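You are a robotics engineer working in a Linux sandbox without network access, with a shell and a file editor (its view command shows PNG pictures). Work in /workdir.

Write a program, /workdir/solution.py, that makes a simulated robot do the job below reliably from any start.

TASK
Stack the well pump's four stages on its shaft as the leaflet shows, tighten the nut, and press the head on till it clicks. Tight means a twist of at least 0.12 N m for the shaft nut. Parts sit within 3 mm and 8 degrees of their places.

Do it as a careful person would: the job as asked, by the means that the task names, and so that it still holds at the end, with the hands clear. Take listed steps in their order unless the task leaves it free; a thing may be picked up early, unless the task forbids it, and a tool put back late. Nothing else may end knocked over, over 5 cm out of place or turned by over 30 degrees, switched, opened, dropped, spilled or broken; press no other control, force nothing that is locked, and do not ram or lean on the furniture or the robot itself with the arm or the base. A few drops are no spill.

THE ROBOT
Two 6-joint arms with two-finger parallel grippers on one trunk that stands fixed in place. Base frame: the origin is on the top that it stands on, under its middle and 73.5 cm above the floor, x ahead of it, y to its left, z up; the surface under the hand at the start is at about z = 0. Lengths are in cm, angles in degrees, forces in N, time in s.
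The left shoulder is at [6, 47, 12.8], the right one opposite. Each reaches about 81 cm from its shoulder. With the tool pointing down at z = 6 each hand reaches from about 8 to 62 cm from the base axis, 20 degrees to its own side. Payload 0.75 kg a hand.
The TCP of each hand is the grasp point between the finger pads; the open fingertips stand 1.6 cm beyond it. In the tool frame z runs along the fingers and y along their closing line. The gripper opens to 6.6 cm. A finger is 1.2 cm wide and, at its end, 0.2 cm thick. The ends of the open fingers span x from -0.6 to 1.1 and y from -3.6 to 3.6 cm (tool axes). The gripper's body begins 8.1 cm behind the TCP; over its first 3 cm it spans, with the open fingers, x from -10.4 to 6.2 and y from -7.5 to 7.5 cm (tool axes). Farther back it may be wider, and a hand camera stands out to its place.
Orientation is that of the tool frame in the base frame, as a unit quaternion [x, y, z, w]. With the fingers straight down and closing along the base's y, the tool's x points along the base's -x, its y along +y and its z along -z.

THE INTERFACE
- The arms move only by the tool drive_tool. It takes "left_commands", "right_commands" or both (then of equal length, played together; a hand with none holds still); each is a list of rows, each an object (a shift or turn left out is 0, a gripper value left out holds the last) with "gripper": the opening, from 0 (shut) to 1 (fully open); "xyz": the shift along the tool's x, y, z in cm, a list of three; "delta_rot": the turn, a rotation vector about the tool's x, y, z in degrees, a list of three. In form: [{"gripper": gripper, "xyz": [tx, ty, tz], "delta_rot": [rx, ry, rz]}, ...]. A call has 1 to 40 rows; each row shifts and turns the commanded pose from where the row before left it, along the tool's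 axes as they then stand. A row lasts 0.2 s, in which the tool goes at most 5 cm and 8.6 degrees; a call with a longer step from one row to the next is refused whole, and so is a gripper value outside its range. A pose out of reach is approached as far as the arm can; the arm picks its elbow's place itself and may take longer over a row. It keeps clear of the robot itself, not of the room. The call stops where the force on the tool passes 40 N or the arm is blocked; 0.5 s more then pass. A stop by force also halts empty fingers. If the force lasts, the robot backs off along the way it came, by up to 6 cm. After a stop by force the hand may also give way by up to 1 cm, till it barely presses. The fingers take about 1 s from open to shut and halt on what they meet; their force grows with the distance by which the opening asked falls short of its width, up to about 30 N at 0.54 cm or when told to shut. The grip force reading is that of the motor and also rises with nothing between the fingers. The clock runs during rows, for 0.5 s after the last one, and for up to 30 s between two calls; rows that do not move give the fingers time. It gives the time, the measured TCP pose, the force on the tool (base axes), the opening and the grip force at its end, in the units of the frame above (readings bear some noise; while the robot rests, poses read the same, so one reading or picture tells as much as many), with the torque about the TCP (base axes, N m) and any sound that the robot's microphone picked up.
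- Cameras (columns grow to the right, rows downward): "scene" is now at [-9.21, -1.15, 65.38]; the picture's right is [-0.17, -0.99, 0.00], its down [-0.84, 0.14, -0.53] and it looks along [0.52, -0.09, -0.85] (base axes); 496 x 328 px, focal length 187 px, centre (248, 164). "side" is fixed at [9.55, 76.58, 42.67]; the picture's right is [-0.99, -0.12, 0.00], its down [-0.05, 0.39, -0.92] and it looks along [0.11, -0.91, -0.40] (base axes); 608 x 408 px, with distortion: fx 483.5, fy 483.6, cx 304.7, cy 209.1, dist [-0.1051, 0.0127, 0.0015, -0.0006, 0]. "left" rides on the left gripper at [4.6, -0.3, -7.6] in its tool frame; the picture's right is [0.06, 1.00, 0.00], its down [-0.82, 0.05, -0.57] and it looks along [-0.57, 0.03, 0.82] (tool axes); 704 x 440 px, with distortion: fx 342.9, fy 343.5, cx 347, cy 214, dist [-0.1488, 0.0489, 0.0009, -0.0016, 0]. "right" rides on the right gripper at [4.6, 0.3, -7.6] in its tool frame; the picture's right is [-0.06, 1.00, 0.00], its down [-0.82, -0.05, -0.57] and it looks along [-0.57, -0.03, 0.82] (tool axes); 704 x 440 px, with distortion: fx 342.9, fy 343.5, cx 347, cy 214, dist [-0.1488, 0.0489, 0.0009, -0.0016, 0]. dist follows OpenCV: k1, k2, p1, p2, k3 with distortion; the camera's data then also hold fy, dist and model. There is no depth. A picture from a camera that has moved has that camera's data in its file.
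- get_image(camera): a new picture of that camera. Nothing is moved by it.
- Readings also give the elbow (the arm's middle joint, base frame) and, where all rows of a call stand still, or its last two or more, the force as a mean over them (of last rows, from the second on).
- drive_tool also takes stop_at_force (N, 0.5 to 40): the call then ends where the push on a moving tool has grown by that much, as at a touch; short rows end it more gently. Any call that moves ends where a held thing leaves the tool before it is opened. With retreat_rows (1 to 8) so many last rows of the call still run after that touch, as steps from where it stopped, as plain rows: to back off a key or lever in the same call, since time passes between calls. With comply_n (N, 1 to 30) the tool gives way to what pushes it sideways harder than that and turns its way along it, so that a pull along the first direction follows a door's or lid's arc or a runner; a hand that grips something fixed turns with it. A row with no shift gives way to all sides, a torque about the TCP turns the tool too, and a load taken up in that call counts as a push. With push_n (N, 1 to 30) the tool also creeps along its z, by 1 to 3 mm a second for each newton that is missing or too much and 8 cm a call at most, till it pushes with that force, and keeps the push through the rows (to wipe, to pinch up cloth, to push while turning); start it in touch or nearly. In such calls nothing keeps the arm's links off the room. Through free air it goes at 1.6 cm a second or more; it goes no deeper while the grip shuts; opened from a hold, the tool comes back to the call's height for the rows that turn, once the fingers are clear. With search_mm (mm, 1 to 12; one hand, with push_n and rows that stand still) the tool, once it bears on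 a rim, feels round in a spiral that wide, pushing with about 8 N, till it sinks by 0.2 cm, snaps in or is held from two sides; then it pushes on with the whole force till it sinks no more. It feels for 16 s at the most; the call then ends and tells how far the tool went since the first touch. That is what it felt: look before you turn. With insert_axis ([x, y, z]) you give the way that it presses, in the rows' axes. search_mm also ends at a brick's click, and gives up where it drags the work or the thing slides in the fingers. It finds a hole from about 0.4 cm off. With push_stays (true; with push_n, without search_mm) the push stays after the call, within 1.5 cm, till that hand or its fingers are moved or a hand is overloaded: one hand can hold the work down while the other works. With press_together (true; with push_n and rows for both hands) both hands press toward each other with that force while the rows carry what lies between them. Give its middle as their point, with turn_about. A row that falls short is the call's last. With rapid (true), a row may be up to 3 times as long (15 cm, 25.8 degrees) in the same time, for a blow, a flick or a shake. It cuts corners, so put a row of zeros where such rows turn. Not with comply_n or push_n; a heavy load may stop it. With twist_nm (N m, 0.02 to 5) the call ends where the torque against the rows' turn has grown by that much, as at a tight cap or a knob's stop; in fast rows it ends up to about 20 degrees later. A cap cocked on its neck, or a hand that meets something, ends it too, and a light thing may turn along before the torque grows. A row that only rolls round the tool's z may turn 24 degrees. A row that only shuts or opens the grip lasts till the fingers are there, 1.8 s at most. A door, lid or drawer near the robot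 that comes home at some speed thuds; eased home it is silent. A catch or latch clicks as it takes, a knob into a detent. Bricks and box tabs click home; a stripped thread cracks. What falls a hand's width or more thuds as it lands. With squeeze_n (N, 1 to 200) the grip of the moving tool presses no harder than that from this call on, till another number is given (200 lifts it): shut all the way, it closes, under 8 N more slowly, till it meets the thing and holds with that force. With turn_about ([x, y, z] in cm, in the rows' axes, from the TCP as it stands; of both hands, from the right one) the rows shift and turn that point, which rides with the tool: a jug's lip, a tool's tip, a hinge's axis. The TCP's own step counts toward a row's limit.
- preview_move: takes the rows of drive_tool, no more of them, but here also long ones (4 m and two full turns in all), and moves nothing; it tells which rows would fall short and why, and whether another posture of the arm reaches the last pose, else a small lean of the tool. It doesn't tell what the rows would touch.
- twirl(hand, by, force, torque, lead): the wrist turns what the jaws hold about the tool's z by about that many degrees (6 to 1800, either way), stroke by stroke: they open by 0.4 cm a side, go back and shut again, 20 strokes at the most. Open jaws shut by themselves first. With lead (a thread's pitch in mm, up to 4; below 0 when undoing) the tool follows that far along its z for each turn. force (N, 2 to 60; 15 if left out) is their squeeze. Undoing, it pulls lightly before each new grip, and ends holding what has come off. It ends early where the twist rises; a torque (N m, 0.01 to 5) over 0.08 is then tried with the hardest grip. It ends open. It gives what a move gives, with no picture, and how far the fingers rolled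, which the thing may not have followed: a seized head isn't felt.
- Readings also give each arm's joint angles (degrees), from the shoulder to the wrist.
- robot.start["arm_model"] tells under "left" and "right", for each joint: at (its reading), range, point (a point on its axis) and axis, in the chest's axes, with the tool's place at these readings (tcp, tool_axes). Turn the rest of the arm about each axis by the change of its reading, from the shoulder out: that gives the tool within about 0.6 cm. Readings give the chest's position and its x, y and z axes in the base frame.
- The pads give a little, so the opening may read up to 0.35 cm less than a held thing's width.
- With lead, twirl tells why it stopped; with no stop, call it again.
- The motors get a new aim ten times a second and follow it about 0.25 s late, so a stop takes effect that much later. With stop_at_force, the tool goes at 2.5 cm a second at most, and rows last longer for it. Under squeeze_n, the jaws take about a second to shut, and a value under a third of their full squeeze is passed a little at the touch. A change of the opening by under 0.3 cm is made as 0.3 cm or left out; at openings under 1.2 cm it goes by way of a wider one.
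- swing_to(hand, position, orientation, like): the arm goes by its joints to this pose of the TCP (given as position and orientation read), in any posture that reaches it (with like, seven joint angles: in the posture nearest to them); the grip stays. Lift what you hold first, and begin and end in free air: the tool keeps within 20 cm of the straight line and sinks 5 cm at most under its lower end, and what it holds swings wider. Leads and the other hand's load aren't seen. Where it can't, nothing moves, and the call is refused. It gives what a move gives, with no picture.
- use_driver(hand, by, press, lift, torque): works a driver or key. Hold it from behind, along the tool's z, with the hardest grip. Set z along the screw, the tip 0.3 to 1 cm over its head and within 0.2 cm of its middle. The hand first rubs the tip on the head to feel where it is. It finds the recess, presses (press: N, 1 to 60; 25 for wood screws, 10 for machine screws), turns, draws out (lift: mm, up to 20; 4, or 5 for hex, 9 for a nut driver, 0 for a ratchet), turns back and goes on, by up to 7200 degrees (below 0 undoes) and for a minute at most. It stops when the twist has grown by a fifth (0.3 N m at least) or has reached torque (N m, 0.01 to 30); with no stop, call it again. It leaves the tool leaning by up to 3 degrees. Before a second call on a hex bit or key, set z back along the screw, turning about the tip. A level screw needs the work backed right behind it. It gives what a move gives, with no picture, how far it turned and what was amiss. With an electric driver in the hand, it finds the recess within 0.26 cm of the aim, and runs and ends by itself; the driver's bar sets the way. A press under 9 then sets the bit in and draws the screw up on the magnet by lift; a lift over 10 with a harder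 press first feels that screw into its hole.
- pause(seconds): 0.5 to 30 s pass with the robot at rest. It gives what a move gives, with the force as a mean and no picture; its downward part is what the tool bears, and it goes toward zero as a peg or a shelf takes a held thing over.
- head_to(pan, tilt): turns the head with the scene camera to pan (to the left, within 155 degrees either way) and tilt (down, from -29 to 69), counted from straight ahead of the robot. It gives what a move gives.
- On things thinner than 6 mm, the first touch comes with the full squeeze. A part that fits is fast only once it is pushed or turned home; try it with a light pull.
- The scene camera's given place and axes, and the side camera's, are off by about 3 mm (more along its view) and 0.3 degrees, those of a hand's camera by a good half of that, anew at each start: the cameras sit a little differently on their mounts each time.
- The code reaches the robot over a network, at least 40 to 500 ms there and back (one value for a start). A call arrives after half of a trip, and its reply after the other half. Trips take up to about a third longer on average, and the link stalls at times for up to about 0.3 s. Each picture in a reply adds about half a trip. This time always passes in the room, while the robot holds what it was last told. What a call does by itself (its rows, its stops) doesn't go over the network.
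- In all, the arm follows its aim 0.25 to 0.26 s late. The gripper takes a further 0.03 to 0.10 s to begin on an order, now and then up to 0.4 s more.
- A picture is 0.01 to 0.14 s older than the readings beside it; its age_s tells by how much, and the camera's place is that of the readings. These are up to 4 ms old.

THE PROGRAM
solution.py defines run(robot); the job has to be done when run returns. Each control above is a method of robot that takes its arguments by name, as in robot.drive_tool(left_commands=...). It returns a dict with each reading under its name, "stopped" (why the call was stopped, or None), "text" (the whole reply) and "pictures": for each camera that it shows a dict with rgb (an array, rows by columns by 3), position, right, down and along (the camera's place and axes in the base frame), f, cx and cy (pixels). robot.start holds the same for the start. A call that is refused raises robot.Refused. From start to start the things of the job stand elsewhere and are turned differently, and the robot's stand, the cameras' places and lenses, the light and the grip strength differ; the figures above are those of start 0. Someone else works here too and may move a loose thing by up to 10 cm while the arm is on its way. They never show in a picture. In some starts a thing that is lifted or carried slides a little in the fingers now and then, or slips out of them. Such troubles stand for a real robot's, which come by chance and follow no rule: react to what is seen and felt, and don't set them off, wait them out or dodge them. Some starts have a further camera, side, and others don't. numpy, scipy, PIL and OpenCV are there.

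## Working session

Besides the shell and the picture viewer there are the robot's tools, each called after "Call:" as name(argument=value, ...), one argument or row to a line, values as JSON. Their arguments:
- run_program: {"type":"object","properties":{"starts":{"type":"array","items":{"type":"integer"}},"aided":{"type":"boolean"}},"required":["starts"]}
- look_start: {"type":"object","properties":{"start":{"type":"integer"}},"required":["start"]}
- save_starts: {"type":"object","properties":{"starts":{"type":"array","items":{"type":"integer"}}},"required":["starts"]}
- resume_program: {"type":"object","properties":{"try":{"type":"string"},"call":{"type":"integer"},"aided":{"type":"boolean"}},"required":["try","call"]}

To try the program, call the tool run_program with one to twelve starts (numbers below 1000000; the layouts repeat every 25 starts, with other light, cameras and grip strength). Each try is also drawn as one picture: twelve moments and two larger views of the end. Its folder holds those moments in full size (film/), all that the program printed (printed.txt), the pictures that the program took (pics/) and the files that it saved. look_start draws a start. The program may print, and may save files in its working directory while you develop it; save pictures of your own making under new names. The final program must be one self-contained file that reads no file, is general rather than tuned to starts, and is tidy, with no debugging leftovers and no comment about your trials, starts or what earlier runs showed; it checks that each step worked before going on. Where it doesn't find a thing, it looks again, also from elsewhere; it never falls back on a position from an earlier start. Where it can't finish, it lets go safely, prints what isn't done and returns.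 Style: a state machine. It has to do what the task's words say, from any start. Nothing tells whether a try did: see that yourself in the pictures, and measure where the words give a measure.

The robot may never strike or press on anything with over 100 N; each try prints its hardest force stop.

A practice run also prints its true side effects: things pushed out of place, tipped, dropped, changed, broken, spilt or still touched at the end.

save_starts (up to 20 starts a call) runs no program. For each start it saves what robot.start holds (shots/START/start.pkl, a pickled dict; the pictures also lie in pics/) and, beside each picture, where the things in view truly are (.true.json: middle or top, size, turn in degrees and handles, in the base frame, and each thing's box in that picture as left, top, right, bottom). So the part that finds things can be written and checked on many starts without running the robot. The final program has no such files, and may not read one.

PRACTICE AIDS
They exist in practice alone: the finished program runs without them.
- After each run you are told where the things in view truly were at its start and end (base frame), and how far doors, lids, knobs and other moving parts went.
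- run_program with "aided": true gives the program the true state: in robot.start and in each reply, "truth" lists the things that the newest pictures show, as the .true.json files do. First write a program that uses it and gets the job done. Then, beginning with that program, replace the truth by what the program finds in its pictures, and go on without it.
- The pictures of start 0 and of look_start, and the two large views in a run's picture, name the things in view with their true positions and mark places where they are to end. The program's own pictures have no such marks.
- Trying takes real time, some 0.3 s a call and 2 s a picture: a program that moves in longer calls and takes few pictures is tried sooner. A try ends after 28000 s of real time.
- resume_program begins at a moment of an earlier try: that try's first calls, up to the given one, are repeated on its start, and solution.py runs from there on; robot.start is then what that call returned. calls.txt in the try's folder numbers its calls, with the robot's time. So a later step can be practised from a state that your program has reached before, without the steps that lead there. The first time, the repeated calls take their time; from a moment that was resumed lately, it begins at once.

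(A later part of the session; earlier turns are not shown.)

```bash
cd /workdir; ls; wc -l src/*; cat build.sh; diff -r src_030 src | head -300
```

```text
an3.py
an3_1.pkl
an3_4.pkl
an3_6.pkl
an4.py
ba0.pkl
ba0.py
ba1.pkl
ba1.py
ba2.py
ba3.py
build.sh
chk.py
col.pkl
col2.pkl
cov.py
cov2.py
d1.txt
d2.txt
dbg.py
det0.py
det1.py
det2.py
det3.py
dev
dry.py
ds.pkl
ds.py
e1.py
e2.py
e3.py
e4.py
e5.py
e6.py
ed.py
env.py
ev.pkl
ev.py
ev2.py
ev3.pkl
ev3.py
fake.py
fing.py
fing2.py
fr.py
fr2.py
g1.py
g2.py
g3.py
g4.py
kin.py
lf.py
m_scene.png
m_side.png
ortho.py
pics
q1.py
q10.py
q11.py
q12.py
q13.py
q14.py
q15.py
q16.py
q17.py
q18.py
q19.py
q2.py
q20.py
q21.py
q22.py
q23.py
q24.py
q25.py
q26.py
q27.py
q28.py
q29.py
q3.py
q30.py
q31.py
q32.py
q33.py
q34.py
q35.py
q36.py
q37.py
q38.py
q39.py
q4.py
q5.pkl
q5.py
q6.py
q7.py
q8.py
q9.py
res.sh
runs
shots
solution.py
src
src_023
src_024
src_028
src_029
src_030
start0
sv.py
t1.py
t2.py
t_cal.py
t_plan.py
tools.py
tr.py
v.png
v2.png
vis0.py
washer.pkl
  174 src/10_basics.py
  117 src/20_view.py
  311 src/30_arm.py
  220 src/40_pump.py
  189 src/50_parts.py
  197 src/60_room.py
  155 src/70_search.py
  570 src/80_job.py
 1933 total
#!/bin/bash
cd /workdir; cat src/*.py "$@" > solution.py; python3 -c "import ast;ast.parse(open('solution.py').read())"; wc -l solution.py
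diff -r src_030/30_arm.py src/30_arm.py
206,207c206,207
<             if self.reply["stopped"]:
<                 why = self.reply["stopped"]
---
>             why = self.reply["stopped"] or ("out of reach" in self.reply["text"] and "it fell short")
>             if why:
diff -r src_030/50_parts.py src/50_parts.py
15a16
>     slant: int = 0              # degrees by which it is tipped as it is set on the shaft
49c50,53
<         elif off_axis > self.radius + 0.3 * abs(eye[2]) and self.wall > 0.5 and self is not NUT:
---
>         elif self is WASHER and off_axis > 0.4 * abs(eye[2]) and np.linalg.norm(eye) < 12:
>             (rim, _), (hole, _) = rings
>             edges = np.r_[edges, arc(rim, 0, 14, heading_of(eye), 2.6), arc(hole, 0, 8, heading_of(-eye), 2.0)]
>         elif off_axis > self.radius + 0.3 * abs(eye[2]) and self not in (NUT, WASHER):
77c81
< WASHER = Kind("washer", 0.9, 0.2, 0.2, -0.25, 1.8, ((0.89, 0.2), (0.44, 0.2)), GREY)
---
> WASHER = Kind("washer", 0.9, 0.175, 0.175, -0.25, 1.8, ((0.85, 0.175), (0.45, 0.175)), GREY, slant=11)
diff -r src_030/60_room.py src/60_room.py
26a27,33
> def room_at_base(arm, tool):
>     """How far the open hand stays from the arm's base, as the robot reckons when it guards itself."""
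>     cloud = hand_cloud(JAW)
>     x, y, z = (tool(cloud[:, :3]) - arm.shoulder * vec(1, 1, 0)).T
>     return np.min(np.maximum(np.hypot(x, y) - 11.3, z - 8) - cloud[:, 3])
> 
> 
51,52c58,60
<         elbow, wrist, _ = arm.chain(q)
<         body = min(gaps[~tips].min(), self.gaps(np.linspace(wrist, elbow, 12)[:7]).min() - 3.0)
---
>         elbow, wrist, as_read = arm.chain(q)
>         forearm = self.gaps(np.linspace(wrist, elbow, 12)[:7]).min() - 3.0
>         body = min(gaps[~tips].min(), forearm, room_at_base(arm, as_read))
96d103
< WASHER_SLANT = 11               # degrees by which the washer is tipped to hang it on the shaft
115a123,127
> def flat_on_floor(pump, part):
>     """Whether a part is so thin and lies so low that the fingertips have to touch the floor beside it."""
>     return part.kind.grip < 0 and pump.floor_at(part.middle, 0.6) <= TRAY_TOP
> 
> 
146,148c158,159
<         tools = [Pose(pump.at(z), pump.pose.R) * tool_in_part(heading, tilt, grip) for z in (seat + 1.0, HOVER)]
<         if kind is WASHER:
<             tools.append(Pose(pump.at(SHAFT_TOP + 1), pump.pose.R) * tool_in_part(heading, tilt + WASHER_SLANT + 3, grip))
---
>         tool = tool_in_part(heading, tilt + kind.slant, grip)
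>         tools = [Pose(pump.at(z), pump.pose.R) * tool for z in (seat + 1.0, HOVER)]
158c169
<         grip = kind.grip if pump.floor_at(part.middle, 0.6) > TRAY_TOP else max(kind.grip, -0.03)
---
>         grip = 0.0 if flat_on_floor(pump, part) else kind.grip
diff -r src_030/70_search.py src/70_search.py
3a4
> NEAR_EDGE = 5.0                 # nothing is sought nearer to the robot than this
131c132
<             if pump.on_tray(spot) > -12 and room.gaps(np.linspace(spot, view.pose.p, 40)).min() > -0.3:
---
>             if spot[0] > NEAR_EDGE and room.gaps(np.linspace(spot, view.pose.p, 40)).min() > -0.3:
141a143,144
>     if kind is WASHER:
>         view.mask(pump.pose(cylinder(0.4, seat + 0.6, SHAFT_TOP)))
diff -r src_030/80_job.py src/80_job.py
13a14,15
> # Where the washer is landed on the tip, in turn: along the way that it is then drawn, and across it.
> LANDINGS = [(-0.4, 0), (-0.4, 0.13), (-0.4, -0.13), (-0.55, 0.04), (-0.2, -0.04)]
136,137c138,141
<         """The tool pose that holds the part upright on the shaft's axis with its foot at a height."""
<         return Pose(self.axis + foot * UP, self.pump.pose.R @ rot_z(self.grasp.spin + spin)) * self.grasp.held.inverse
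---
>         """The tool pose that holds the part on the shaft's axis with its foot at a height."""
>         held = self.grasp.held
>         R = self.pump.pose.R @ rot_z(self.grasp.spin + spin) @ rot(-self.kind.slant * DEG * held.R[1])
>         return Pose(self.axis + foot * UP, R) * held.inverse
220c224
<         spots = pump.tray(np.mgrid[-26:23:4, -54:55:4, 2.5:3].reshape(3, -1).T)
---
>         spots = np.mgrid[NEAR_EDGE + 4:58:4, -68:69:4, 2.5:3].reshape(3, -1).T
294a299,300
>         if flat_on_floor(self.pump, self.part):
>             arm.push(arm.joints, PAD, -2 * UP)
377,378c383
<         arm, upright = self.arm, self.tool_for(SHAFT_TOP)
<         side = unit(upright.R[:, 1] * vec(1, 1, 0))
---
>         arm, side = self.arm, unit(self.tool_for(SHAFT_TOP).R[:, 1] * vec(1, 1, 0))
380,385c385,388
<         def tool(rise, along, across, lean=WASHER_SLANT):
<             washer = Pose(self.axis + (SHAFT_TOP + rise) * UP + along * np.cross(side, UP) + across * side,
<                           rot(-lean * DEG * side) @ upright.R @ self.grasp.held.R)
<             return washer * self.grasp.held.inverse
<         for start, across in ((-0.32, 0), (-0.32, 0.13), (-0.32, -0.13), (-0.45, 0.04), (-0.15, -0.04)):
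<             arm.glide(tool(1.0, start, across))
---
>         def tool(rise, along, across):
>             return self.tool_for(SHAFT_TOP + rise).shifted(along * np.cross(side, UP) + across * side)
>         for along, across in LANDINGS:
>             arm.glide(tool(1.0, along, across))
387,388c390,391
<             arm.settle(tool(0.45, start, across), self.grasp.held.p, 0.08, 0.15, tries=3)
<             arm.glide(tool(-0.2, start, across), tool(-0.4, 0.15, across), tool(-0.8, 0, 0, 6), pace=0.06)
---
>             arm.settle(tool(0.45, along, across), self.grasp.held.p, 0.08, 0.15, tries=3)
>             arm.glide(tool(-0.2, along, across), tool(-0.4, 0.15, across), tool(-0.8, 0, 0), pace=0.06)
404a408
>         self.search_from = self.pump.pose.p
428d431
<             self.search_from = self.pump.pose.p
445c448
<                     above, on = [arm.solve(pose) for pose in poses]
---
>                     above, on = [arm.solve(pose, spare=0.6) for pose in poses]
```

```bash
cd /workdir; cat src/50_parts*; cat q38.py
```

```text
# ---------------------------------------------------------------- the parts

@dataclass(frozen=True)
class Kind:
    """A kind of part.  Its frame has the origin at the middle of its foot and z along its bore."""
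    name: str
    radius: float
    height: float
    wall: float                 # height of its outer wall
    grip: float                 # height of the fingertips on it
    width: float                # between the fingers
    rings: tuple                # round edges seen from above: (radius, height)
    colour: tuple
    hexagon: float = 0.0        # width across the flats of the hexagon on its top
    keyed: bool = False         # its hexagon has to line up with the shaft's
    slant: int = 0              # degrees by which it is tipped as it is set on the shaft

    @property
    def large(self):
        return self.radius > 2

    @property
    def rolls(self):
        return self.height > self.radius and not self.large

    @property
    def gripped_by_flats(self):
        return self.width < 2 * self.radius

    def outline(self, eye):
        """Its edges as seen from `eye`, both in its own frame."""
        if not self.large and eye[2] < self.height / 2:
            return self.outline(self.upended(eye)) * vec(1, -1, -1) + self.height * UP
        rings = self.rings
        if self is SPACER:          # from afar the two edges of its thin wall are seen farther apart
            rings = [(0.71 + side * max(0.08, 0.0035 * np.linalg.norm(eye)), self.height) for side in (1, -1)]
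        edges = [arc(radius, z, int(14 + 12 * radius)) for radius, z in rings]
        if self.hexagon:
            edges.append(hexagon(self.hexagon, self.height, int(4 + self.hexagon)))
        edges = np.concatenate(edges)
        crown = max([self.hexagon / 2] + [radius for radius, z in rings if z == self.height])
        edges = edges[~behind_cylinder(edges[:, 0], eye, crown, 0, self.height - 0.02)
                      | (np.hypot(*edges[:, 0, :2].T) < crown)]
        off_axis = np.hypot(*eye[:2])
        if self is NUT and off_axis > abs(eye[2]):
            corners = [rot_z(k * 60 * DEG) @ vec(self.radius, 0, 0) for k in range(7)]
            for a, b in zip(corners, corners[1:]):
                if unit(a + b) @ eye > self.radius:
                    edges = np.concatenate([edges, line(a, b, 4)] + [line(c, c + self.wall * UP, 5) for c in (a, b)])
        elif self is WASHER and off_axis > 0.4 * abs(eye[2]) and np.linalg.norm(eye) < 12:
            (rim, _), (hole, _) = rings
            edges = np.r_[edges, arc(rim, 0, 14, heading_of(eye), 2.6), arc(hole, 0, 8, heading_of(-eye), 2.0)]
        elif off_axis > self.radius + 0.3 * abs(eye[2]) and self not in (NUT, WASHER):
            span = 2 * np.arccos(self.radius / off_axis)
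            edges = np.r_[edges, arc(self.radius, 0, int(8 + 6 * self.radius), heading_of(eye), span)]
            if self is not IMPELLER:
                edges = np.r_[edges, flanks(self.radius, 0.1, self.wall - 0.1, eye, 6)]
        return edges

    @property
    def upended(self):
        return Pose(self.height * UP, rot_x(np.pi))

    def cloud(self, margin=0.0):
        return cylinder(self.radius + margin, 0, self.height)


# Colours as ranges of saturation, redness and brightness, all in logarithms of the channels.
CREAM = (0.0, -0.1, -0.55), (0.45, 0.06, 1.0)
GREY = (-0.2, -0.04, -2.5), (0.48, 0.1, 0.3)
STEEL = (-0.2, -0.04, -2.5), (0.7, 0.1, 0.3)        # it mirrors the wood
BRONZE = (0.7, 0.0, -2.5), (2.0, 0.22, 0.3)
BRASS = (0.75, -0.6, -2.5), (2.5, -0.02, 0.3)

IMPELLER = Kind("impeller", 2.5, 1.2, 0.9, 0.15, 5.0, ((2.5, 0.9), (1.5, 0.9), (1.0, 1.2)), CREAM, 1.03, keyed=True)
SPACER = Kind("spacer", 0.8, 1.2, 1.2, 0.5, 1.6, ((0.79, 1.2), (0.63, 1.2)), STEEL)
DIFFUSER = Kind("diffuser", 3.0, 2.8, 2.4, 1.1, 6.0, ((3.0, 2.4), (2.7, 2.8), (0.86, 2.8)), GREY)
BUSH = Kind("bush", 0.9, 1.6, 1.6, 0.6, 1.8, ((0.89, 1.6), (0.63, 1.6)), BRONZE)
SPIDER = Kind("spider", 3.0, 2.6, 2.05, 0.9, 6.0,
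              ((2.97, 2.05), (2.68, 2.6), (2.3, 2.6), (1.44, 2.03), (1.2, 2.03), (0.94, 2.03)), GREY)
WASHER = Kind("washer", 0.9, 0.175, 0.175, -0.25, 1.8, ((0.85, 0.175), (0.45, 0.175)), GREY, slant=11)
NUT = Kind("nut", 0.87, 1.6, 1.6, 0.7, 1.5, ((0.45, 1.6),), BRASS, 1.44)
HEAD = Kind("head", 3.0, 4.1, 2.17, 3.0, 3.6, ((3.0, 2.17), (2.75, 2.53), (1.3, 4.1)), BRASS, 3.62, keyed=True)
KINDS = IMPELLER, SPACER, DIFFUSER, BUSH, SPIDER, WASHER, NUT, HEAD

# The leaflet's order, with the height at which each part's foot comes to sit.
STACK = [(kind, seat + 2.4 * stage) for stage in range(4)
         for kind, seat in ((IMPELLER, 5.7), (SPACER, 6.9), (DIFFUSER, 5.2))]
STACK += [(BUSH, 15.25), (SPIDER, 14.75), (WASHER, 16.8), (NUT, 17.0), (HEAD, 16.75)]
# Where those come to rest first that have to be turned or pressed from there.
LANDING = {NUT: 17.7, HEAD: 17.35}


@dataclass(eq=False)
class Part:
    kind: Kind
    pose: Pose
    score: float = 0.0          # how well the last picture bore it out, 0 to 1
    examined: bool = False      # it has been seen from close by

    @property
    def middle(self):
        return self.pose(self.kind.height / 2 * UP)

    @property
    def lean(self):
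        return np.arccos(min(abs(self.pose.axis[2]), 1))

    @property
    def lying(self):
        return self.lean > 60 * DEG

    def edges(self, view):
        return self.pose(self.kind.outline(self.pose.inverse(view.pose.p)))

    def hides(self, points, view):
        kind, local = self.kind, self.pose.inverse
        return behind_cylinder(local(points), local(view.pose.p), kind.radius + 0.1, -0.1, kind.height)

    def overlaps(self, other):
        return dist(self.middle[:2], other.middle[:2]) < 0.8 * (self.kind.radius + other.kind.radius)

    def off_colour(self, view):
        """By how much its colour in a picture is wrong for its kind."""
        spots = np.concatenate([arc(share * self.kind.radius, 0, 24)[:, 0] for share in (0.3, 0.5, 0.7, 0.9)])
        pixels = view.project(self.middle + spots)
        red, green, blue = np.log(view.sample(view.light, pixels) + 0.04).T
        free_of_glare = np.sum(view.sample(view.rgb, pixels).min(1) < 225)
        vivid = np.argsort(red - blue)[-max(2 * free_of_glare // 3, 12):]
        colour = vec((red - blue)[vivid].mean(), (red - 1.5 * green + 0.5 * blue)[vivid].mean(), np.percentile(green, 75))
        return min(np.abs(colour - np.clip(colour, *self.kind.colour)) @ vec(0.8, 2.0, 0.5), 0.4)

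    def slide(self, view, reach):
        """Shifts it to where its outline matches the picture best."""
        shifts = level_shifts(reach, 0.16)
        blur = round(np.clip((0.13 if self.kind.large else 0.1) * view.focal[0] / dist(view.pose.p, self.middle), 1, 3))
        scores = view.match(view.pose.inverse(self.edges(view)) + (shifts @ view.pose.R)[:, None, None], blur)
        self.pose, self.score = self.pose.shifted(shifts[np.argmax(scores)]), scores.max()

    def best_of(self, view, poses, blur):
        """Takes on the pose whose outline matches the picture best."""
        edges = self.kind.outline(self.pose.inverse(view.pose.p))
        scores = view.match(np.array([(view.pose.inverse * pose)(edges) for pose in poses]), blur)
        self.pose = poses[np.argmax(scores)]

    def refine(self, view, expected, frame, spread):
        """Fits the pose; it is expected within `spread` of `expected`, along and about a frame's axes."""
        edges, local = self.kind.outline(self.pose.inverse(view.pose.p)), frame.inverse * expected

        def placed(x):
            return frame * Pose(x[:3], rot(x[3:])) * local
        start = frame.inverse * self.pose * local.inverse
        fit = view.fit(lambda x: (view.pose.inverse * placed(x))(edges), np.r_[start.p, rot_vector(start.R)], spread)
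        self.pose = placed(fit.x)
        sharp = view.match(view.pose.inverse(self.pose(edges))[None], 1.0)[0]
        self.score = (fit.support * min(fit.seen / len(edges) / 0.6, 1) + sharp) / 2

    def find_spin(self, view):
        if self.kind.hexagon:
            self.best_of(view, [self.pose * Pose(np.zeros(3), rot_z(a * DEG)) for a in range(-30, 30, 4)], 1.0)

    def locate(self, view):
        """Measures a resting part whose place is nearly known."""
        if not self.lying:
            self.find_spin(view)
        lean = (4 if self.kind.large else 0.5) * DEG
        self.refine(view, self.pose, Pose(self.middle), (0.5, 0.5, 0.1, lean, lean, 10 * DEG))
        self.score -= self.off_colour(view) + 0.06 * self.lying

    def locate_held(self, view, tool):
        """Measures a part between the fingers, where it may have slid and swung."""
        last, across = self.pose, tool.R[:, 1]
        frame = Pose(tool(PAD), np.c_[unit(np.cross(across, last.axis)), across,
                                      unit(last.axis - across * (across @ last.axis))])
        moves = [Pose(vec(x, 0, z), rot_y(a * DEG)) for x in np.linspace(-0.6, 0.6, 13)
                 for z in np.linspace(-0.6, 0.4, 6) for a in (-5, 0, 5)]
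        spread = 0.2, 0.05, 0.12, 1.5 * DEG, 4 * DEG, (10 if self.kind.hexagon else 0.1) * DEG
        fits = []
        for swing in (0, 14, -14, 28, -28):
            self.pose = expected = frame * Pose(np.zeros(3), rot_y(swing * DEG)) * frame.inverse * last
            self.best_of(view, [frame * move * frame.inverse * expected for move in moves], 2.0)
            self.find_spin(view)
            self.refine(view, expected, frame, spread)
            fits.append((self.score - 0.003 * abs(swing), self.score, self.pose))
            if fits[0][0] > 0.5:
                break
        _, self.score, self.pose = max(fits, key=lambda fit: fit[0])


exec(open('/workdir/env.py').read())
import re
W=undump('washer.pkl'); COL={r[5:17]:ref for r,ref,_ in pickle.load(open('col.pkl','rb')) if ref}
o=collections.defaultdict(list)
for r,l in W:
    if r in COL: p=COL[r][l['side']][1]; l['tint']=p/p.mean()
    s=int(re.search(r'start(\d+)',r).group(1)); v=mkview(l); pump=mkpump(l,s)
    if l['state']=='line_up':
        P=Part(WASHER,l['tool']*l['held']); P.locate_held(v,l['tool']); d=l['tool'].inverse*P.pose; e=l['held']
        o['held'].append((P.score,*(d.p-e.p),(rot_vector(d.R@e.R.T)/DEG)[1],s))
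        o['disth'].append((-dist(v.pose.p,P.middle),0,0,0,0,s))
    elif l['state']=='inspect':
        P=Part(WASHER,l['part'].pose); m=P.middle
        F=[q for q in find_parts(v,pump,Room(pump,arms,[]),m,8,P) if dist(q.middle,m)<2.5 and q.kind is WASHER]
        o['inspect'].append((F[0].score,*(pump.tray.inverse(F[0].middle)-vec(-3,31.5,2.09)),0,s) if F else (0,0,0,0,0,s))
        o['dist'].append((dist(v.pose.p,m),0,0,0,0,s))
    else:
        pump.follow(v,1.5,(1.05,16.8,17.9)); P=find_on_shaft(v,pump,WASHER,16.8); o['check'].append((P.score,P.pose.p[2]-16.8,P.lean/DEG,0,0,s) if P else (0,0,0,0,0,s))
for k,x in o.items():
    x=np.array(sorted(x)); print('RES',k,len(x),np.median(x,0).round(2),np.std(x[x[:,0]!=0],0).round(2)); [print('RES   ',r.round(2)) for r in x[:5]]
    if k=='held': print('RES swings',np.sort(x[:,4]).round()[[0,1,2,-3,-2,-1]])
```

```bash
cd /workdir; cat env.py; cat ed.py; cat src/80_job.py
```

```text
import sys,glob
exec(''.join(open(f).read() for f in sorted(glob.glob('/workdir/src/*.py'))))
exec(open('/workdir/dev/common.py').read())
from fake import Fake
from tools import *; from dbg import *
def mkview(l):
    if l['pic']['rgb'].ndim<3: l['pic']['rgb']=cv2.imdecode(l['pic']['rgb'],1); l['open']=np.unpackbits(l['open']).reshape(440,704)
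    v=View(l['pic'],None,l.get('tint',1.0)); v.open=l['open'].astype(np.float32); return v
def show(v,P,half=None,scale=3,extra=None):
    half=half or int(400/scale/1.0/ 1)
    im,box=crop(v,P.middle,half,scale)
    overlay(v,P.edges(v)[:,0],scale,box,im=im)
    if extra is not None: overlay(v,extra,scale,box,color=(0,255,0),im=im)
    return im
from tr import truth
import collections
Y0={s:y for y,ss in {-15:(14,22),-10:(0,1,2,3,5,7,9,17,20,21,23,24),-5:(16,),0:(4,8,10,11,12,13,15,18),5:(6,19)}.items() for s in ss}
def all_truth(LL,s):
    T={}
    for t in [t for l in LL for t in l['truth'] or []]:
        if t['name'] in KINDS_T or t['name']=='discharge head': T[t['name'],tuple(np.round(t['centre']))]=t
    P=true_parts(T.values()); off=LL[-1].get('tray',LL[-1]['pump'])*Pose(-vec(35.2,Y0[s%25],0))
    for p in P: p.pose=off*p.pose
    return P
R0=Fake(0); arms=[Arm(R0,'right'),Arm(R0,'left')]
def mkpump(l,s):
    if 'leaflet' in l: p=Pump(l.get('tray',l['pump']),l['leaflet']); p.pose=l['pump']; p.built=l['done']; return p
    p=find_pump(View(Fake(s%25).start['pictures']['scene'])); return Pump(l['pump'],l['pump']*p.pose.inverse*p.leaflet)
def sub(f,*pairs):
    f='/workdir/'+f; s=open(f).read()
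    for a,b in zip(pairs[::2],pairs[1::2]):
        assert a in s,(f,a)
        s=s.replace(a,b)
    open(f,'w').write(s)
def between(f,a,b,new):
    f='/workdir/'+f; s=open(f).read(); i=s.index(a); j=s.index(b,i) if b else len(s)
    open(f,'w').write(s[:i]+new+s[j:])
# ---------------------------------------------------------------- the job

# Looks at the pump that calibrate an arm: turn from the arm's bearing, tilt of the tool, its height,
# and how far the line of sight lies below and beside the fingers (degrees and cm).
CALIBRATION_LOOKS = [(0, 15, 25, 18, 0), (45, 10, 24, 12, 8), (-45, 10, 24, 12, -8),
                     (-30, 35, 23, 15, 10), (30, 35, 23, 15, -10), (0, 0, 23, 22, 0)]
PATIENCE = 9                        # setbacks with one part before the job is given up
NUT_FREE, NUT_LIGHT = 2.5, 1.22     # openings that clear the nut and that hold it lightly
NUT_TWIST = 0.25                    # N m to which the nut is tightened
STROKE = 240 * DEG
# Where a part is tried on the shaft, in turn: shift from the axis and, for a keyed part, twist.
TRIALS = [(np.zeros(3), 0.0)] + [(rot_z(k * 144 * DEG) @ vec(0.14, 0, 0), twist * DEG)
                                 for k, twist in enumerate((4, -4, 8, -8, 0))]
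# Where the washer is landed on the tip, in turn: along the way that it is then drawn, and across it.
LANDINGS = [(-0.4, 0), (-0.4, 0.13), (-0.4, -0.13), (-0.55, 0.04), (-0.2, -0.04)]
# Pushes on the head, in N: away from the arm's shoulder, across and down.
PUSHES = [(0, 0, 8), (0, 0, 14), (0, 0, 19), (0, 0, 23), (0, 0, 27), (4, 0, 27), (-4, 0, 27), (0, 3, 27), (0, -3, 27)]


class Job:
    """The state machine: each state is a method that returns the next one."""

    def __init__(self, robot):
        self.robot = robot
        self.arms = [Arm(robot, "right"), Arm(robot, "left")]
        self.pump = None
        self.loose = []             # parts known to lie about
        self.dismissed = []         # places where something passed for a part
        self.sought = KINDS         # what a survey has to find
        self.search_from = None
        self.done = 0               # number of parts that are in place
        self.setbacks = 0           # with the present part
        self.part = self.grasp = None
        self.failed_grasps = []     # tool poses at which the present part was not got hold of
        self.gripping = False
        self.taken_at = None        # the tool's pose where the part was picked up
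        self.axis = None            # where the working arm sees the shaft
        self.snug = False           # the nut has run down to its seat
        self.eased = False          # the nut has been pulled tight once and eased off again
        self.fastened = False       # the present part has been tightened or has clicked

    # -- helpers

    @property
    def kind(self):
        return STACK[self.done][0]

    @property
    def seat(self):
        return STACK[self.done][1]

    @property
    def arm(self):
        return self.grasp.arm

    @property
    def held(self):
        return self.arm.tool * self.grasp.held

    @property
    def holding(self):
        return self.gripping and self.kind.width - 0.55 < self.arm.opening < self.kind.width + 0.35

    def at_shaft(self, point):
        return dist(point[:2], self.pump.pose.p[:2]) < 1.5

    def needed(self, kind):
        return sum(other is kind for other, _ in STACK[self.done:])

    def known(self, kind):
        return [part for part in self.loose if part.kind is kind and not doubtful(self.pump, part)]

    def forget(self, part):
        self.loose = [other for other in self.loose if other is not part]

    def room(self, without=None):
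        return Room(self.pump, self.arms, [part for part in self.loose if part is not without])

    def plan(self, part, arms, near=None):
        return plan_grasp(self.room(part), self.pump, arms, part, self.seat, near, self.failed_grasps)

    def note_parts(self, view, middle, reach):
        """Adds what a picture shows near a point to the known parts."""
        found = find_parts(view, self.pump, Room(self.pump, self.arms, []), middle, reach)
        self.loose = distinct(self.loose + [part for part in found if not self.is_dismissed(part)])

    def is_dismissed(self, part):
        return plausibility(part) < 0.6 and any(dist(part.middle, spot) < 2 for spot in self.dismissed)

    def examine(self, view, part):
        """Replaces a part by what a close picture shows at its place, and returns that."""
        middle = part.middle
        self.forget(part)
        found = find_parts(view, self.pump, Room(self.pump, self.arms, []), middle, 8, part)
        for other in found:
            other.examined = dist(other.middle, middle) < 1.5 + other.kind.radius and other.score > CONVINCING
        self.loose = distinct(self.loose + [other for other in found if other.examined or not self.is_dismissed(other)])
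        there = [other for other in self.loose if not doubtful(self.pump, other) and dist(other.middle, middle) < 2.5]
        if not there:
            self.dismissed.append(middle)
            self.loose = [other for other in self.loose if other.examined or not self.is_dismissed(other)]
        return there

    def go(self, arm, goal, jaws=None):
        """Takes an arm to a tool pose by a clear way."""
        load = self.grasp.held(self.kind.cloud()) if self.gripping and arm is self.arm else None
        path = self.room().route(arm, arm.through([goal])[0], max(arm.opening, jaws or 0), load)
        arm.follow(path, 1.0 if load is None else 0.7, jaws, still=2)
        arm.trim()

    def arm_for(self, point):
        return self.arms[int(point[1] > self.pump.tray.p[1] / 2)]

    @staticmethod
    def parking(arm):
        out = np.sign(arm.shoulder[1]) * 10 * DEG
        return Pose(arm.shoulder * vec(1, 1, 0) + rot_z(out) @ vec(24, 0, 25), hand_axes(out, 0))

    def make_way_for(self, arm):
        for other in self.arms:
            if other is not arm and dist(other.tool.p, self.parking(other).p) > 5:
                self.go(other, self.parking(other))

    def look_at(self, arm, target, turn, tilt, height, below, beside=0):
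        """A picture of a point from the nearest viewpoint to the given one that the arm can take."""
        for lean in [*range(tilt, 56, 5), *range(tilt - 5, -36, -5)]:
            axes = hand_axes(arm.bearing(target) + turn * DEG, lean * DEG)
            ray = axes @ vec(-np.sin(below * DEG), np.tan(beside * DEG), np.cos(below * DEG))
            mount = axes @ arm.camera_mount().p
            goal = Pose(target + ray * (height + mount[2] - target[2]) / ray[2] - mount, axes)
            if posture_cost(self.room(), arm, [goal], JAW) < np.inf:
                self.make_way_for(arm)
                self.go(arm, goal, JAW)
                return arm.look()
        return None

    def tool_for(self, foot, spin=0.0):
        """The tool pose that holds the part on the shaft's axis with its foot at a height."""
        held = self.grasp.held
        R = self.pump.pose.R @ rot_z(self.grasp.spin + spin) @ rot(-self.kind.slant * DEG * held.R[1])
        return Pose(self.axis + foot * UP, R) * held.inverse

    def force_on_shaft(self, outward, across, down):
        """What to ask for to get a force: a hand that bears down gives way inward, the more so if it slants."""
        axes = rot_z(self.arm.bearing(self.axis))
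        slant = self.arm.tool.axis @ axes[:, 0]
        return axes @ vec(outward + down * np.interp(slant, (0.27, 0.5), (0.15, 0.36)), across, -down)

    def find_pump_again(self):
        """Takes a good look at the pump, which may have been shifted or turned."""
        free = [arm for arm in self.arms if not (self.gripping and arm is self.arm)]
        arm = min(free, key=lambda arm: dist(arm.tool.p, self.pump.pose.p))
        for look in CALIBRATION_LOOKS:
            view = self.look_at(arm, self.pump.at(4), *look)
            if view and self.pump.follow(view, 11):
                return
        raise Trouble("the pump was not found again")

    def lift_off_shaft(self):
        self.arm.glide(self.arm.tool.shifted(max(HOVER - self.held.p[2], 0) * UP), pace=0.25)

    def let_go(self):
        arm = self.arm
        arm.follow([arm.joints], still=0)
        arm.set_jaws(self.grasp.opening, still=1)
        self.gripping = False
        if arm.solve(stood_back(arm.tool)) is None:
            arm.follow([arm.raised(arm.joints, arm.tool.p[2] + LOOK_BACK)], 0.5, still=2)
        else:
            arm.glide(stood_back(arm.tool), pace=0.5, still=2)
        arm.trim()

    def setback(self, why, then):
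        print(f"Step {self.done + 1}, {self.kind.name}: {why}")
        self.setbacks += 1
        return then if self.setbacks <= PATIENCE else self.give_up

    def advance(self, state):
        """Runs one state and returns the next."""
        try:
            return state()
        except (Trouble, self.robot.Refused) as trouble:
            if state in (self.finish, self.give_up):
                print(f"The arms could not be parked: {trouble}")
                return None
            return self.setback(trouble, self.recover)

    # -- states: finding the way about

    def clear_view(self):
        for arm in self.arms:
            arm.rest()
            arm.follow([arm.raised(arm.joints, 25)] + arm.through([self.parking(arm)]))
        return self.seek_pump

    def seek_pump(self):
        for pan, tilt in ((0, 55), (-12, 50), (12, 60)):
            self.robot.head_to(pan=pan + 3 * (self.setbacks % 3), tilt=tilt - self.setbacks)
            self.pump = find_pump(View(self.robot.get_image(camera="scene")["pictures"]["scene"]))
            if self.pump:
                return self.calibrate
        raise Trouble("the pump was not found")

    def calibrate(self):
        for arm in self.arms:
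            arm.sightings, tints = [], []
            for look in 2 * CALIBRATION_LOOKS:
                if len(arm.sightings) == len(CALIBRATION_LOOKS):
                    break
                view = self.look_at(arm, self.pump.at(4), *look)
                if view and not arm.finger_fit:
                    arm.find_fingers(view)
                if view and arm.finger_fit and self.pump.sight(arm, view, 7 * DEG / (1 + 0.8 * len(tints))):
                    tints.append(self.pump.plate_tint(view))
            if len(arm.sightings) < 4:
                raise Trouble(f"the {arm.side} arm could not be calibrated")
            arm.tint = np.median(tints, 0)
        self.search_from = self.pump.pose(vec(8, 14, 0))
        return self.survey

    def survey(self):
        """Looks over the table, outward from one place, till enough of the parts sought are known."""
        self.grasp, pump = None, self.pump
        spots = np.mgrid[NEAR_EDGE + 4:58:4, -68:69:4, 2.5:3].reshape(3, -1).T
        spots = spots[Room(pump, self.arms, []).gaps(spots) > 0.5]
        far_side = [self.arm_for(spot) is not self.arm_for(self.search_from) for spot in spots]
        order = np.linalg.norm(spots - self.search_from, axis=1) + 60 * np.array(far_side) + 150 * (pump.on_tray(spots) < -3)
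        spots, turn = spots[np.argsort(order)], (0, 30, -30)[self.setbacks % 3]
        while len(spots) and any(len(self.known(kind)) < self.needed(kind) for kind in self.sought):
            first, unseen = spots[0], np.arange(len(spots)) > 0
            view = self.look_at(self.arm_for(first), first, turn, -10, 23, 20)
            if view:
                rings = view.project(spots[:, None] + arc(3.2, 0, 10)[:, 0])
                unseen &= ((view.shows(rings).mean(1) < 0.85) | (np.linalg.norm(spots - view.pose.p, axis=1) > 38)
                           | (np.linalg.norm(spots - first, axis=1) > 21))
                self.note_parts(view, first, 24)
            spots = spots[unseen]
            for part in [part for part in self.loose if doubtful(pump, part) and part.kind in self.sought]:
                view = part in self.loose and self.look_at(self.arm_for(part.middle), part.middle, turn, 0, 12, 15)
                if view:
                    self.examine(view, part)
        if not self.known(self.kind):
            self.loose, self.dismissed, self.sought = [], [], KINDS      # it may have been taken for something else
            return self.setback("it was not found", self.survey)
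        return self.choose

    # -- states: fetching a part

    def choose(self):
        self.sought = [self.kind]
        if not self.known(self.kind):
            return self.survey
        plans = []
        for part in self.known(self.kind):
            cost, grasp = self.plan(part, self.arms)
            plans.append((cost + 10 * max(0.55 - part.score, 0), grasp, part))
        _, self.grasp, self.part = min(plans, key=lambda plan: plan[0])
        self.search_from = self.part.middle
        if self.grasp is None:
            self.loose = [part for part in self.loose if part.kind is not self.kind
                          and dist(part.middle, self.search_from) > 8]
            return self.setback("it cannot be reached", self.survey)
        self.make_way_for(self.arm)
        return self.inspect

    def inspect(self):
        """Looks at the part from just behind the grasp, till the grasp needs no more change."""
        for _ in range(3):
            tool = self.grasp.tool_on(self.part)
            self.go(self.arm, stood_back(tool), JAW)
            there = [part for part in self.examine(self.arm.look(), self.part) if part.kind is self.kind]
            if not there:
                self.failed_grasps.append(tool)
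                return self.setback("it is not where it was", self.survey)
            self.part = there[0]
            _, grasp = self.plan(self.part, [self.arm], self.arm.tool)
            if grasp is None:
                return self.setback("this arm cannot take it", self.choose)
            self.grasp = grasp
            change = stood_back(grasp.tool_on(self.part)).offset_from(self.arm.tool)
            if np.linalg.norm(change[:3]) < 2 and np.linalg.norm(change[3:]) < 16 * DEG:
                break
        return self.pick

    def pick(self):
        arm, kind, grasp = self.arm, self.kind, self.grasp
        tool = grasp.tool_on(self.part)
        self.forget(self.part)
        self.failed_grasps.append(tool)
        near = stood_back(tool, min(kind.height - kind.grip + 0.8, 2.2))
        arm.glide(near, jaws=grasp.opening, still=2)
        arm.trim()
        arm.settle(near, PAD, 0.12, 0.25, tries=3)
        arm.glide(tool, pace=0.2)
        if arm.tool(PAD)[2] - tool(PAD)[2] > 0.55:
            raise Trouble("the fingers met something beside it")
        arm.trim()
        arm.settle(tool, PAD, 0.18, 0.18, tries=2)
        if flat_on_floor(self.pump, self.part):
            arm.push(arm.joints, PAD, -2 * UP)
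        arm.set_jaws(0, still=1)
        self.gripping = True
        if not self.holding:
            if self.part.score < 0.45:
                self.dismissed.append(self.part.middle)
            raise Trouble("the fingers missed it")
        self.failed_grasps.pop()
        grasp.held = arm.tool.inverse * (self.part.pose * kind.upended if grasp.upended else self.part.pose)
        grasp.held.p[1] = 0
        if self.at_shaft(self.held.p):
            self.lift_off_shaft()
        else:
            self.taken_at = arm.tool
            arm.glide(arm.tool.shifted(3 * UP))
        arm.trim()
        return self.carry

    def carry(self):
        self.axis = self.pump.pose.p
        self.make_way_for(self.arm)
        self.go(self.arm, self.tool_for(HOVER))
        return self.line_up

    # -- states: fitting a part

    def line_up(self):
        """Measures the part in the fingers and the shaft's tip in one picture."""
        arm = self.arm
        view = arm.look()
        self.part.pose = self.held
        self.part.locate_held(view, arm.tool)
        if not self.holding or self.part.score < 0.35:
            raise Trouble("it is not in the fingers as it was")
        self.grasp.held = arm.tool.inverse * self.part.pose
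        self.axis = self.pump.find_tip(view, self.part)
        return self.hang_washer if self.kind is WASHER else self.lower

    def lower(self):
        """Sets the part on the shaft; where it stalls, lifts it a little and tries again close by."""
        arm, centre, height = self.arm, self.axis, SHAFT_TOP + 0.5
        for shift, twist in TRIALS:
            self.axis, twist = centre + shift, twist * self.kind.keyed
            arm.glide(self.tool_for(height + 0.5, twist))
            arm.trim()
            arm.settle(self.tool_for(height, twist), self.grasp.held.p, 0.06, 0.25, 8 if height > SHAFT_TOP else 2)
            if self.descend(twist):
                return self.press if self.kind is HEAD else self.release
            height = self.held.p[2] + 0.35
        raise Trouble("it does not go down the shaft")

    def descend(self, twist):
        """Feels the part down the shaft in short steps; False if it stalls on the way."""
        kind, wiggled_at = self.kind, np.inf
        landing = LANDING.get(kind, self.seat)
        while True:
            start = self.held.p[2]
            goal = max(start - (1.0 if start > HEX_TOP - 0.8 else 2.0), landing - 1.0)
            while goal < start - 0.3 and self.arm.solve(self.tool_for(goal, twist)) is None:
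                goal += 0.2
            self.arm.glide(self.tool_for(goal, twist), pace=0.25)
            height = self.held.p[2]
            if height < landing - 0.65:
                raise Trouble("nothing is there to bear it")
            if goal + 0.35 < height < landing + (0.3 if kind in LANDING or wiggled_at < landing + 1 else 0.15):
                return True
            if start - height < 0.25:
                if kind in (SPACER, BUSH) and height < HEX_TOP - 0.3:
                    return True             # only the fingers cock it; let go, it slides home
                if height > wiggled_at - 0.3:
                    return False
                wiggled_at = height
                self.wiggle(twist)

    def wiggle(self, twist):
        """Bears down lightly on a widening spiral, twisting a keyed part to and fro."""
        height = self.held.p[2] - 0.6
        self.arm.glide(*[self.tool_for(height, twist + self.kind.keyed * a * np.sin(a) * 0.8 * DEG)
                         .shifted(0.03 * a * vec(np.cos(a), np.sin(a), 0)) for a in np.linspace(0, 4 * np.pi, 17)],
                       pace=0.12)

    def hang_washer(self):
        """Lands the washer aslant on the tip and draws it across, so that its hole catches."""
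        arm, side = self.arm, unit(self.tool_for(SHAFT_TOP).R[:, 1] * vec(1, 1, 0))

        def tool(rise, along, across):
            return self.tool_for(SHAFT_TOP + rise).shifted(along * np.cross(side, UP) + across * side)
        for along, across in LANDINGS:
            arm.glide(tool(1.0, along, across))
            arm.trim()
            arm.settle(tool(0.45, along, across), self.grasp.held.p, 0.08, 0.15, tries=3)
            arm.glide(tool(-0.2, along, across), tool(-0.4, 0.15, across), tool(-0.8, 0, 0), pace=0.06)
            if self.held.p[2] < SHAFT_TOP - 0.35:
                return self.release
        raise Trouble("it does not go over the tip")

    def press(self):
        """Pushes the head down harder and harder till it clicks."""
        arm, start = self.arm, self.arm.joints
        arm.heard = ""
        with suppress(Stopped):
            for push in PUSHES:
                if not arm.clicked:
                    arm.push(start, self.grasp.held(HEAD.grip * UP), self.force_on_shaft(*push))
        self.fastened = arm.clicked
        return self.release

    def release(self):
        self.search_from = self.pump.pose.p
        self.let_go()
        return self.check

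    def check(self):
        """Looks, if need be from several sides, whether the part sits where it should."""
        kind, seat, seen = self.kind, self.seat, None
        for turn in (None, 25, -25):
            view = self.arm.look() if turn is None else self.look_at(self.arm, self.pump.at(seat / 2), turn, 15, 26, 15)
            if view is None:
                continue
            self.pump.follow(view, 1.5 if turn is None else 11, (kind.radius + 0.15, seat, seat + kind.height + 0.9))
            part = find_on_shaft(view, self.pump, kind, seat)
            if part is None:
                continue
            self.part = seen = part
            if kind is NUT and not self.fastened and part.pose.p[2] < LANDING[NUT] + 0.25:
                return self.torque_up if self.snug else self.tighten
            if part.pose.p[2] < seat + 0.25 and part.lean < (4 if kind.large else 8) * DEG:
                if self.fastened or kind not in LANDING:
                    return self.next_part
        if self.fastened and (kind is HEAD or seen is None or seen.pose.p[2] < seat + 0.5):
            return self.next_part
        if seen is None:
            return self.setback("it is not on the shaft", self.survey)
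        return self.setback("it is not home", self.retake)

    def spanner(self, point, height):
        """An arm, and its poses above and on the nut, with a point of the tool on the shaft's axis.

        The fingers stand as upright as the arm's reach allows, on two flats, and rolled well back.
        """
        def tool(arm, heading, tilt, z):
            R = turn_onto(-UP, hand_axes(arm.bearing(self.axis), tilt * DEG)[:, 2]) @ hand_axes(heading, 0)
            return Pose(self.axis + z * UP - R @ point, R)
        for tilt in range(0, 15, 2):
            options = []
            for arm in self.arms:
                for heading in heading_of(self.part.pose.R[:, 0]) + DEG * np.arange(0, 360, 60):
                    poses = tool(arm, heading, tilt + 8 * bool(tilt), SHAFT_TOP + 2.2), tool(arm, heading, tilt, height)
                    above, on = [arm.solve(pose, spare=0.6) for pose in poses]
                    if above is not None and on is not None:
                        options.append((abs(on[5] + STROKE / 2) + (arm is not self.arm), arm, *poses))
            if options:
                return min(options, key=lambda option: option[0])[1:]
        raise Trouble("the nut cannot be reached from above")

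    def straddle_nut(self, point, height):
        """Sets the open fingers on both sides of the nut; returns the tool's pose there."""
        self.axis = self.pump.pose.p
        arm, above, tool = self.spanner(point, height)
        self.grasp = replace(self.grasp, arm=arm)
        self.make_way_for(arm)
        self.go(arm, above, NUT_FREE + 1)
        arm.glide(tool, pace=0.2, jaws=NUT_FREE + 0.5)
        arm.trim()
        arm.settle(tool, point, 0.08, 0.15, tries=4)
        return tool

    def tighten(self):
        """Runs the nut down in light strokes till it seats."""
        point = PAD * UP
        tool = self.straddle_nut(point, self.part.pose.p[2] + 0.5)
        for _ in range(13):
            self.snug = not self.arm.roll(STROKE, 1.0, NUT_LIGHT, twist=0.1)
            if self.snug:
                return self.release
            self.arm.roll(-STROKE, 1.0, NUT_FREE)
            tool = tool.shifted(-min(0.08, tool(point)[2] - self.seat - 0.4) * UP)
            self.arm.settle(tool, point, 0.15, 0.25, tries=2)
        raise Trouble("it does not seat")

    def torque_up(self):
        """Takes the nut with the full grip, holds the pump down by it and turns it till it is tight.

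        The first pull drags the stack round, so the nut is eased off to unwind it and pulled once more.
        """
        self.straddle_nut(PAD, self.seat + 0.45)
        arm, down = self.arm, self.force_on_shaft(0, 0, 10)
        arm.set_jaws(0, still=1)
        arm.push(arm.joints, PAD, down)
        self.snug = not arm.roll(STROKE / 2, 0.3, 0, twist=NUT_TWIST - 0.01 * self.setbacks)
        self.fastened = self.snug and self.eased
        if self.snug and not self.eased:
            arm.push(arm.joints, PAD, down)
            arm.roll(-22 * DEG, 0.05, 0)
            self.eased = True
        self.let_go()
        return self.check if self.snug else self.setback("it is not tight yet", self.check)

    def next_part(self):
        if self.kind is HEAD:
            return self.finish
        self.pump.built = self.done = self.done + 1
        self.setbacks, self.fastened, self.grasp, self.failed_grasps = 0, False, None, []
        if self.kind is HEAD:
            self.find_pump_again()          # tightening the nut may have turned it
        return self.choose

    def finish(self):
        print("The pump is assembled.")
        self.make_way_for(None)

    # -- states: putting things right

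    def recover(self):
        """Goes on according to where the part in work is now."""
        if self.search_from is None:
            return self.clear_view
        if self.grasp is None:
            return self.survey
        arm = self.arm
        arm.follow([arm.joints], still=2)
        at_shaft = self.at_shaft(arm.tool(PAD))
        if self.holding:
            if at_shaft:
                self.lift_off_shaft()
                self.find_pump_again()
            return self.carry if self.setbacks % 3 else self.put_back
        self.search_from = arm.tool(PAD)
        self.forget(self.part)
        self.let_go()
        return self.check if at_shaft or self.at_shaft(self.part.pose.p) else self.survey

    def retake(self):
        """Prepares to lift a part that has stuck on the shaft and to fit it afresh."""
        self.fastened = self.snug = False
        if self.kind is NUT and self.part.pose.p[2] < LANDING[NUT] + 0.25:
            return self.tighten
        _, grasp = self.plan(self.part, self.arms, self.arm.tool)
        if grasp is None:
            raise Trouble("it cannot be taken off again")
        self.grasp = grasp
        self.make_way_for(self.arm)
        self.go(self.arm, stood_back(grasp.tool_on(self.part)), JAW)
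        return self.pick

    def put_back(self):
        """Sets the part down where it was taken, to take it afresh."""
        self.make_way_for(self.arm)
        self.go(self.arm, self.taken_at.shifted(3 * UP))
        self.arm.glide(self.taken_at, pace=0.2)
        self.let_go()
        self.search_from = self.taken_at(PAD)
        return self.survey

    def give_up(self):
        print("Not done: " + ", ".join(kind.name for kind, _ in STACK[self.done:]) + ".")
        if self.grasp and self.holding:
            if self.at_shaft(self.held.p):
                self.lift_off_shaft()
            self.put_back()
        elif self.grasp:
            self.let_go()
        if self.pump:
            self.make_way_for(None)


def run(robot):
    job = Job(robot)
    state = job.clear_view
    while state:
        state = job.advance(state)
```

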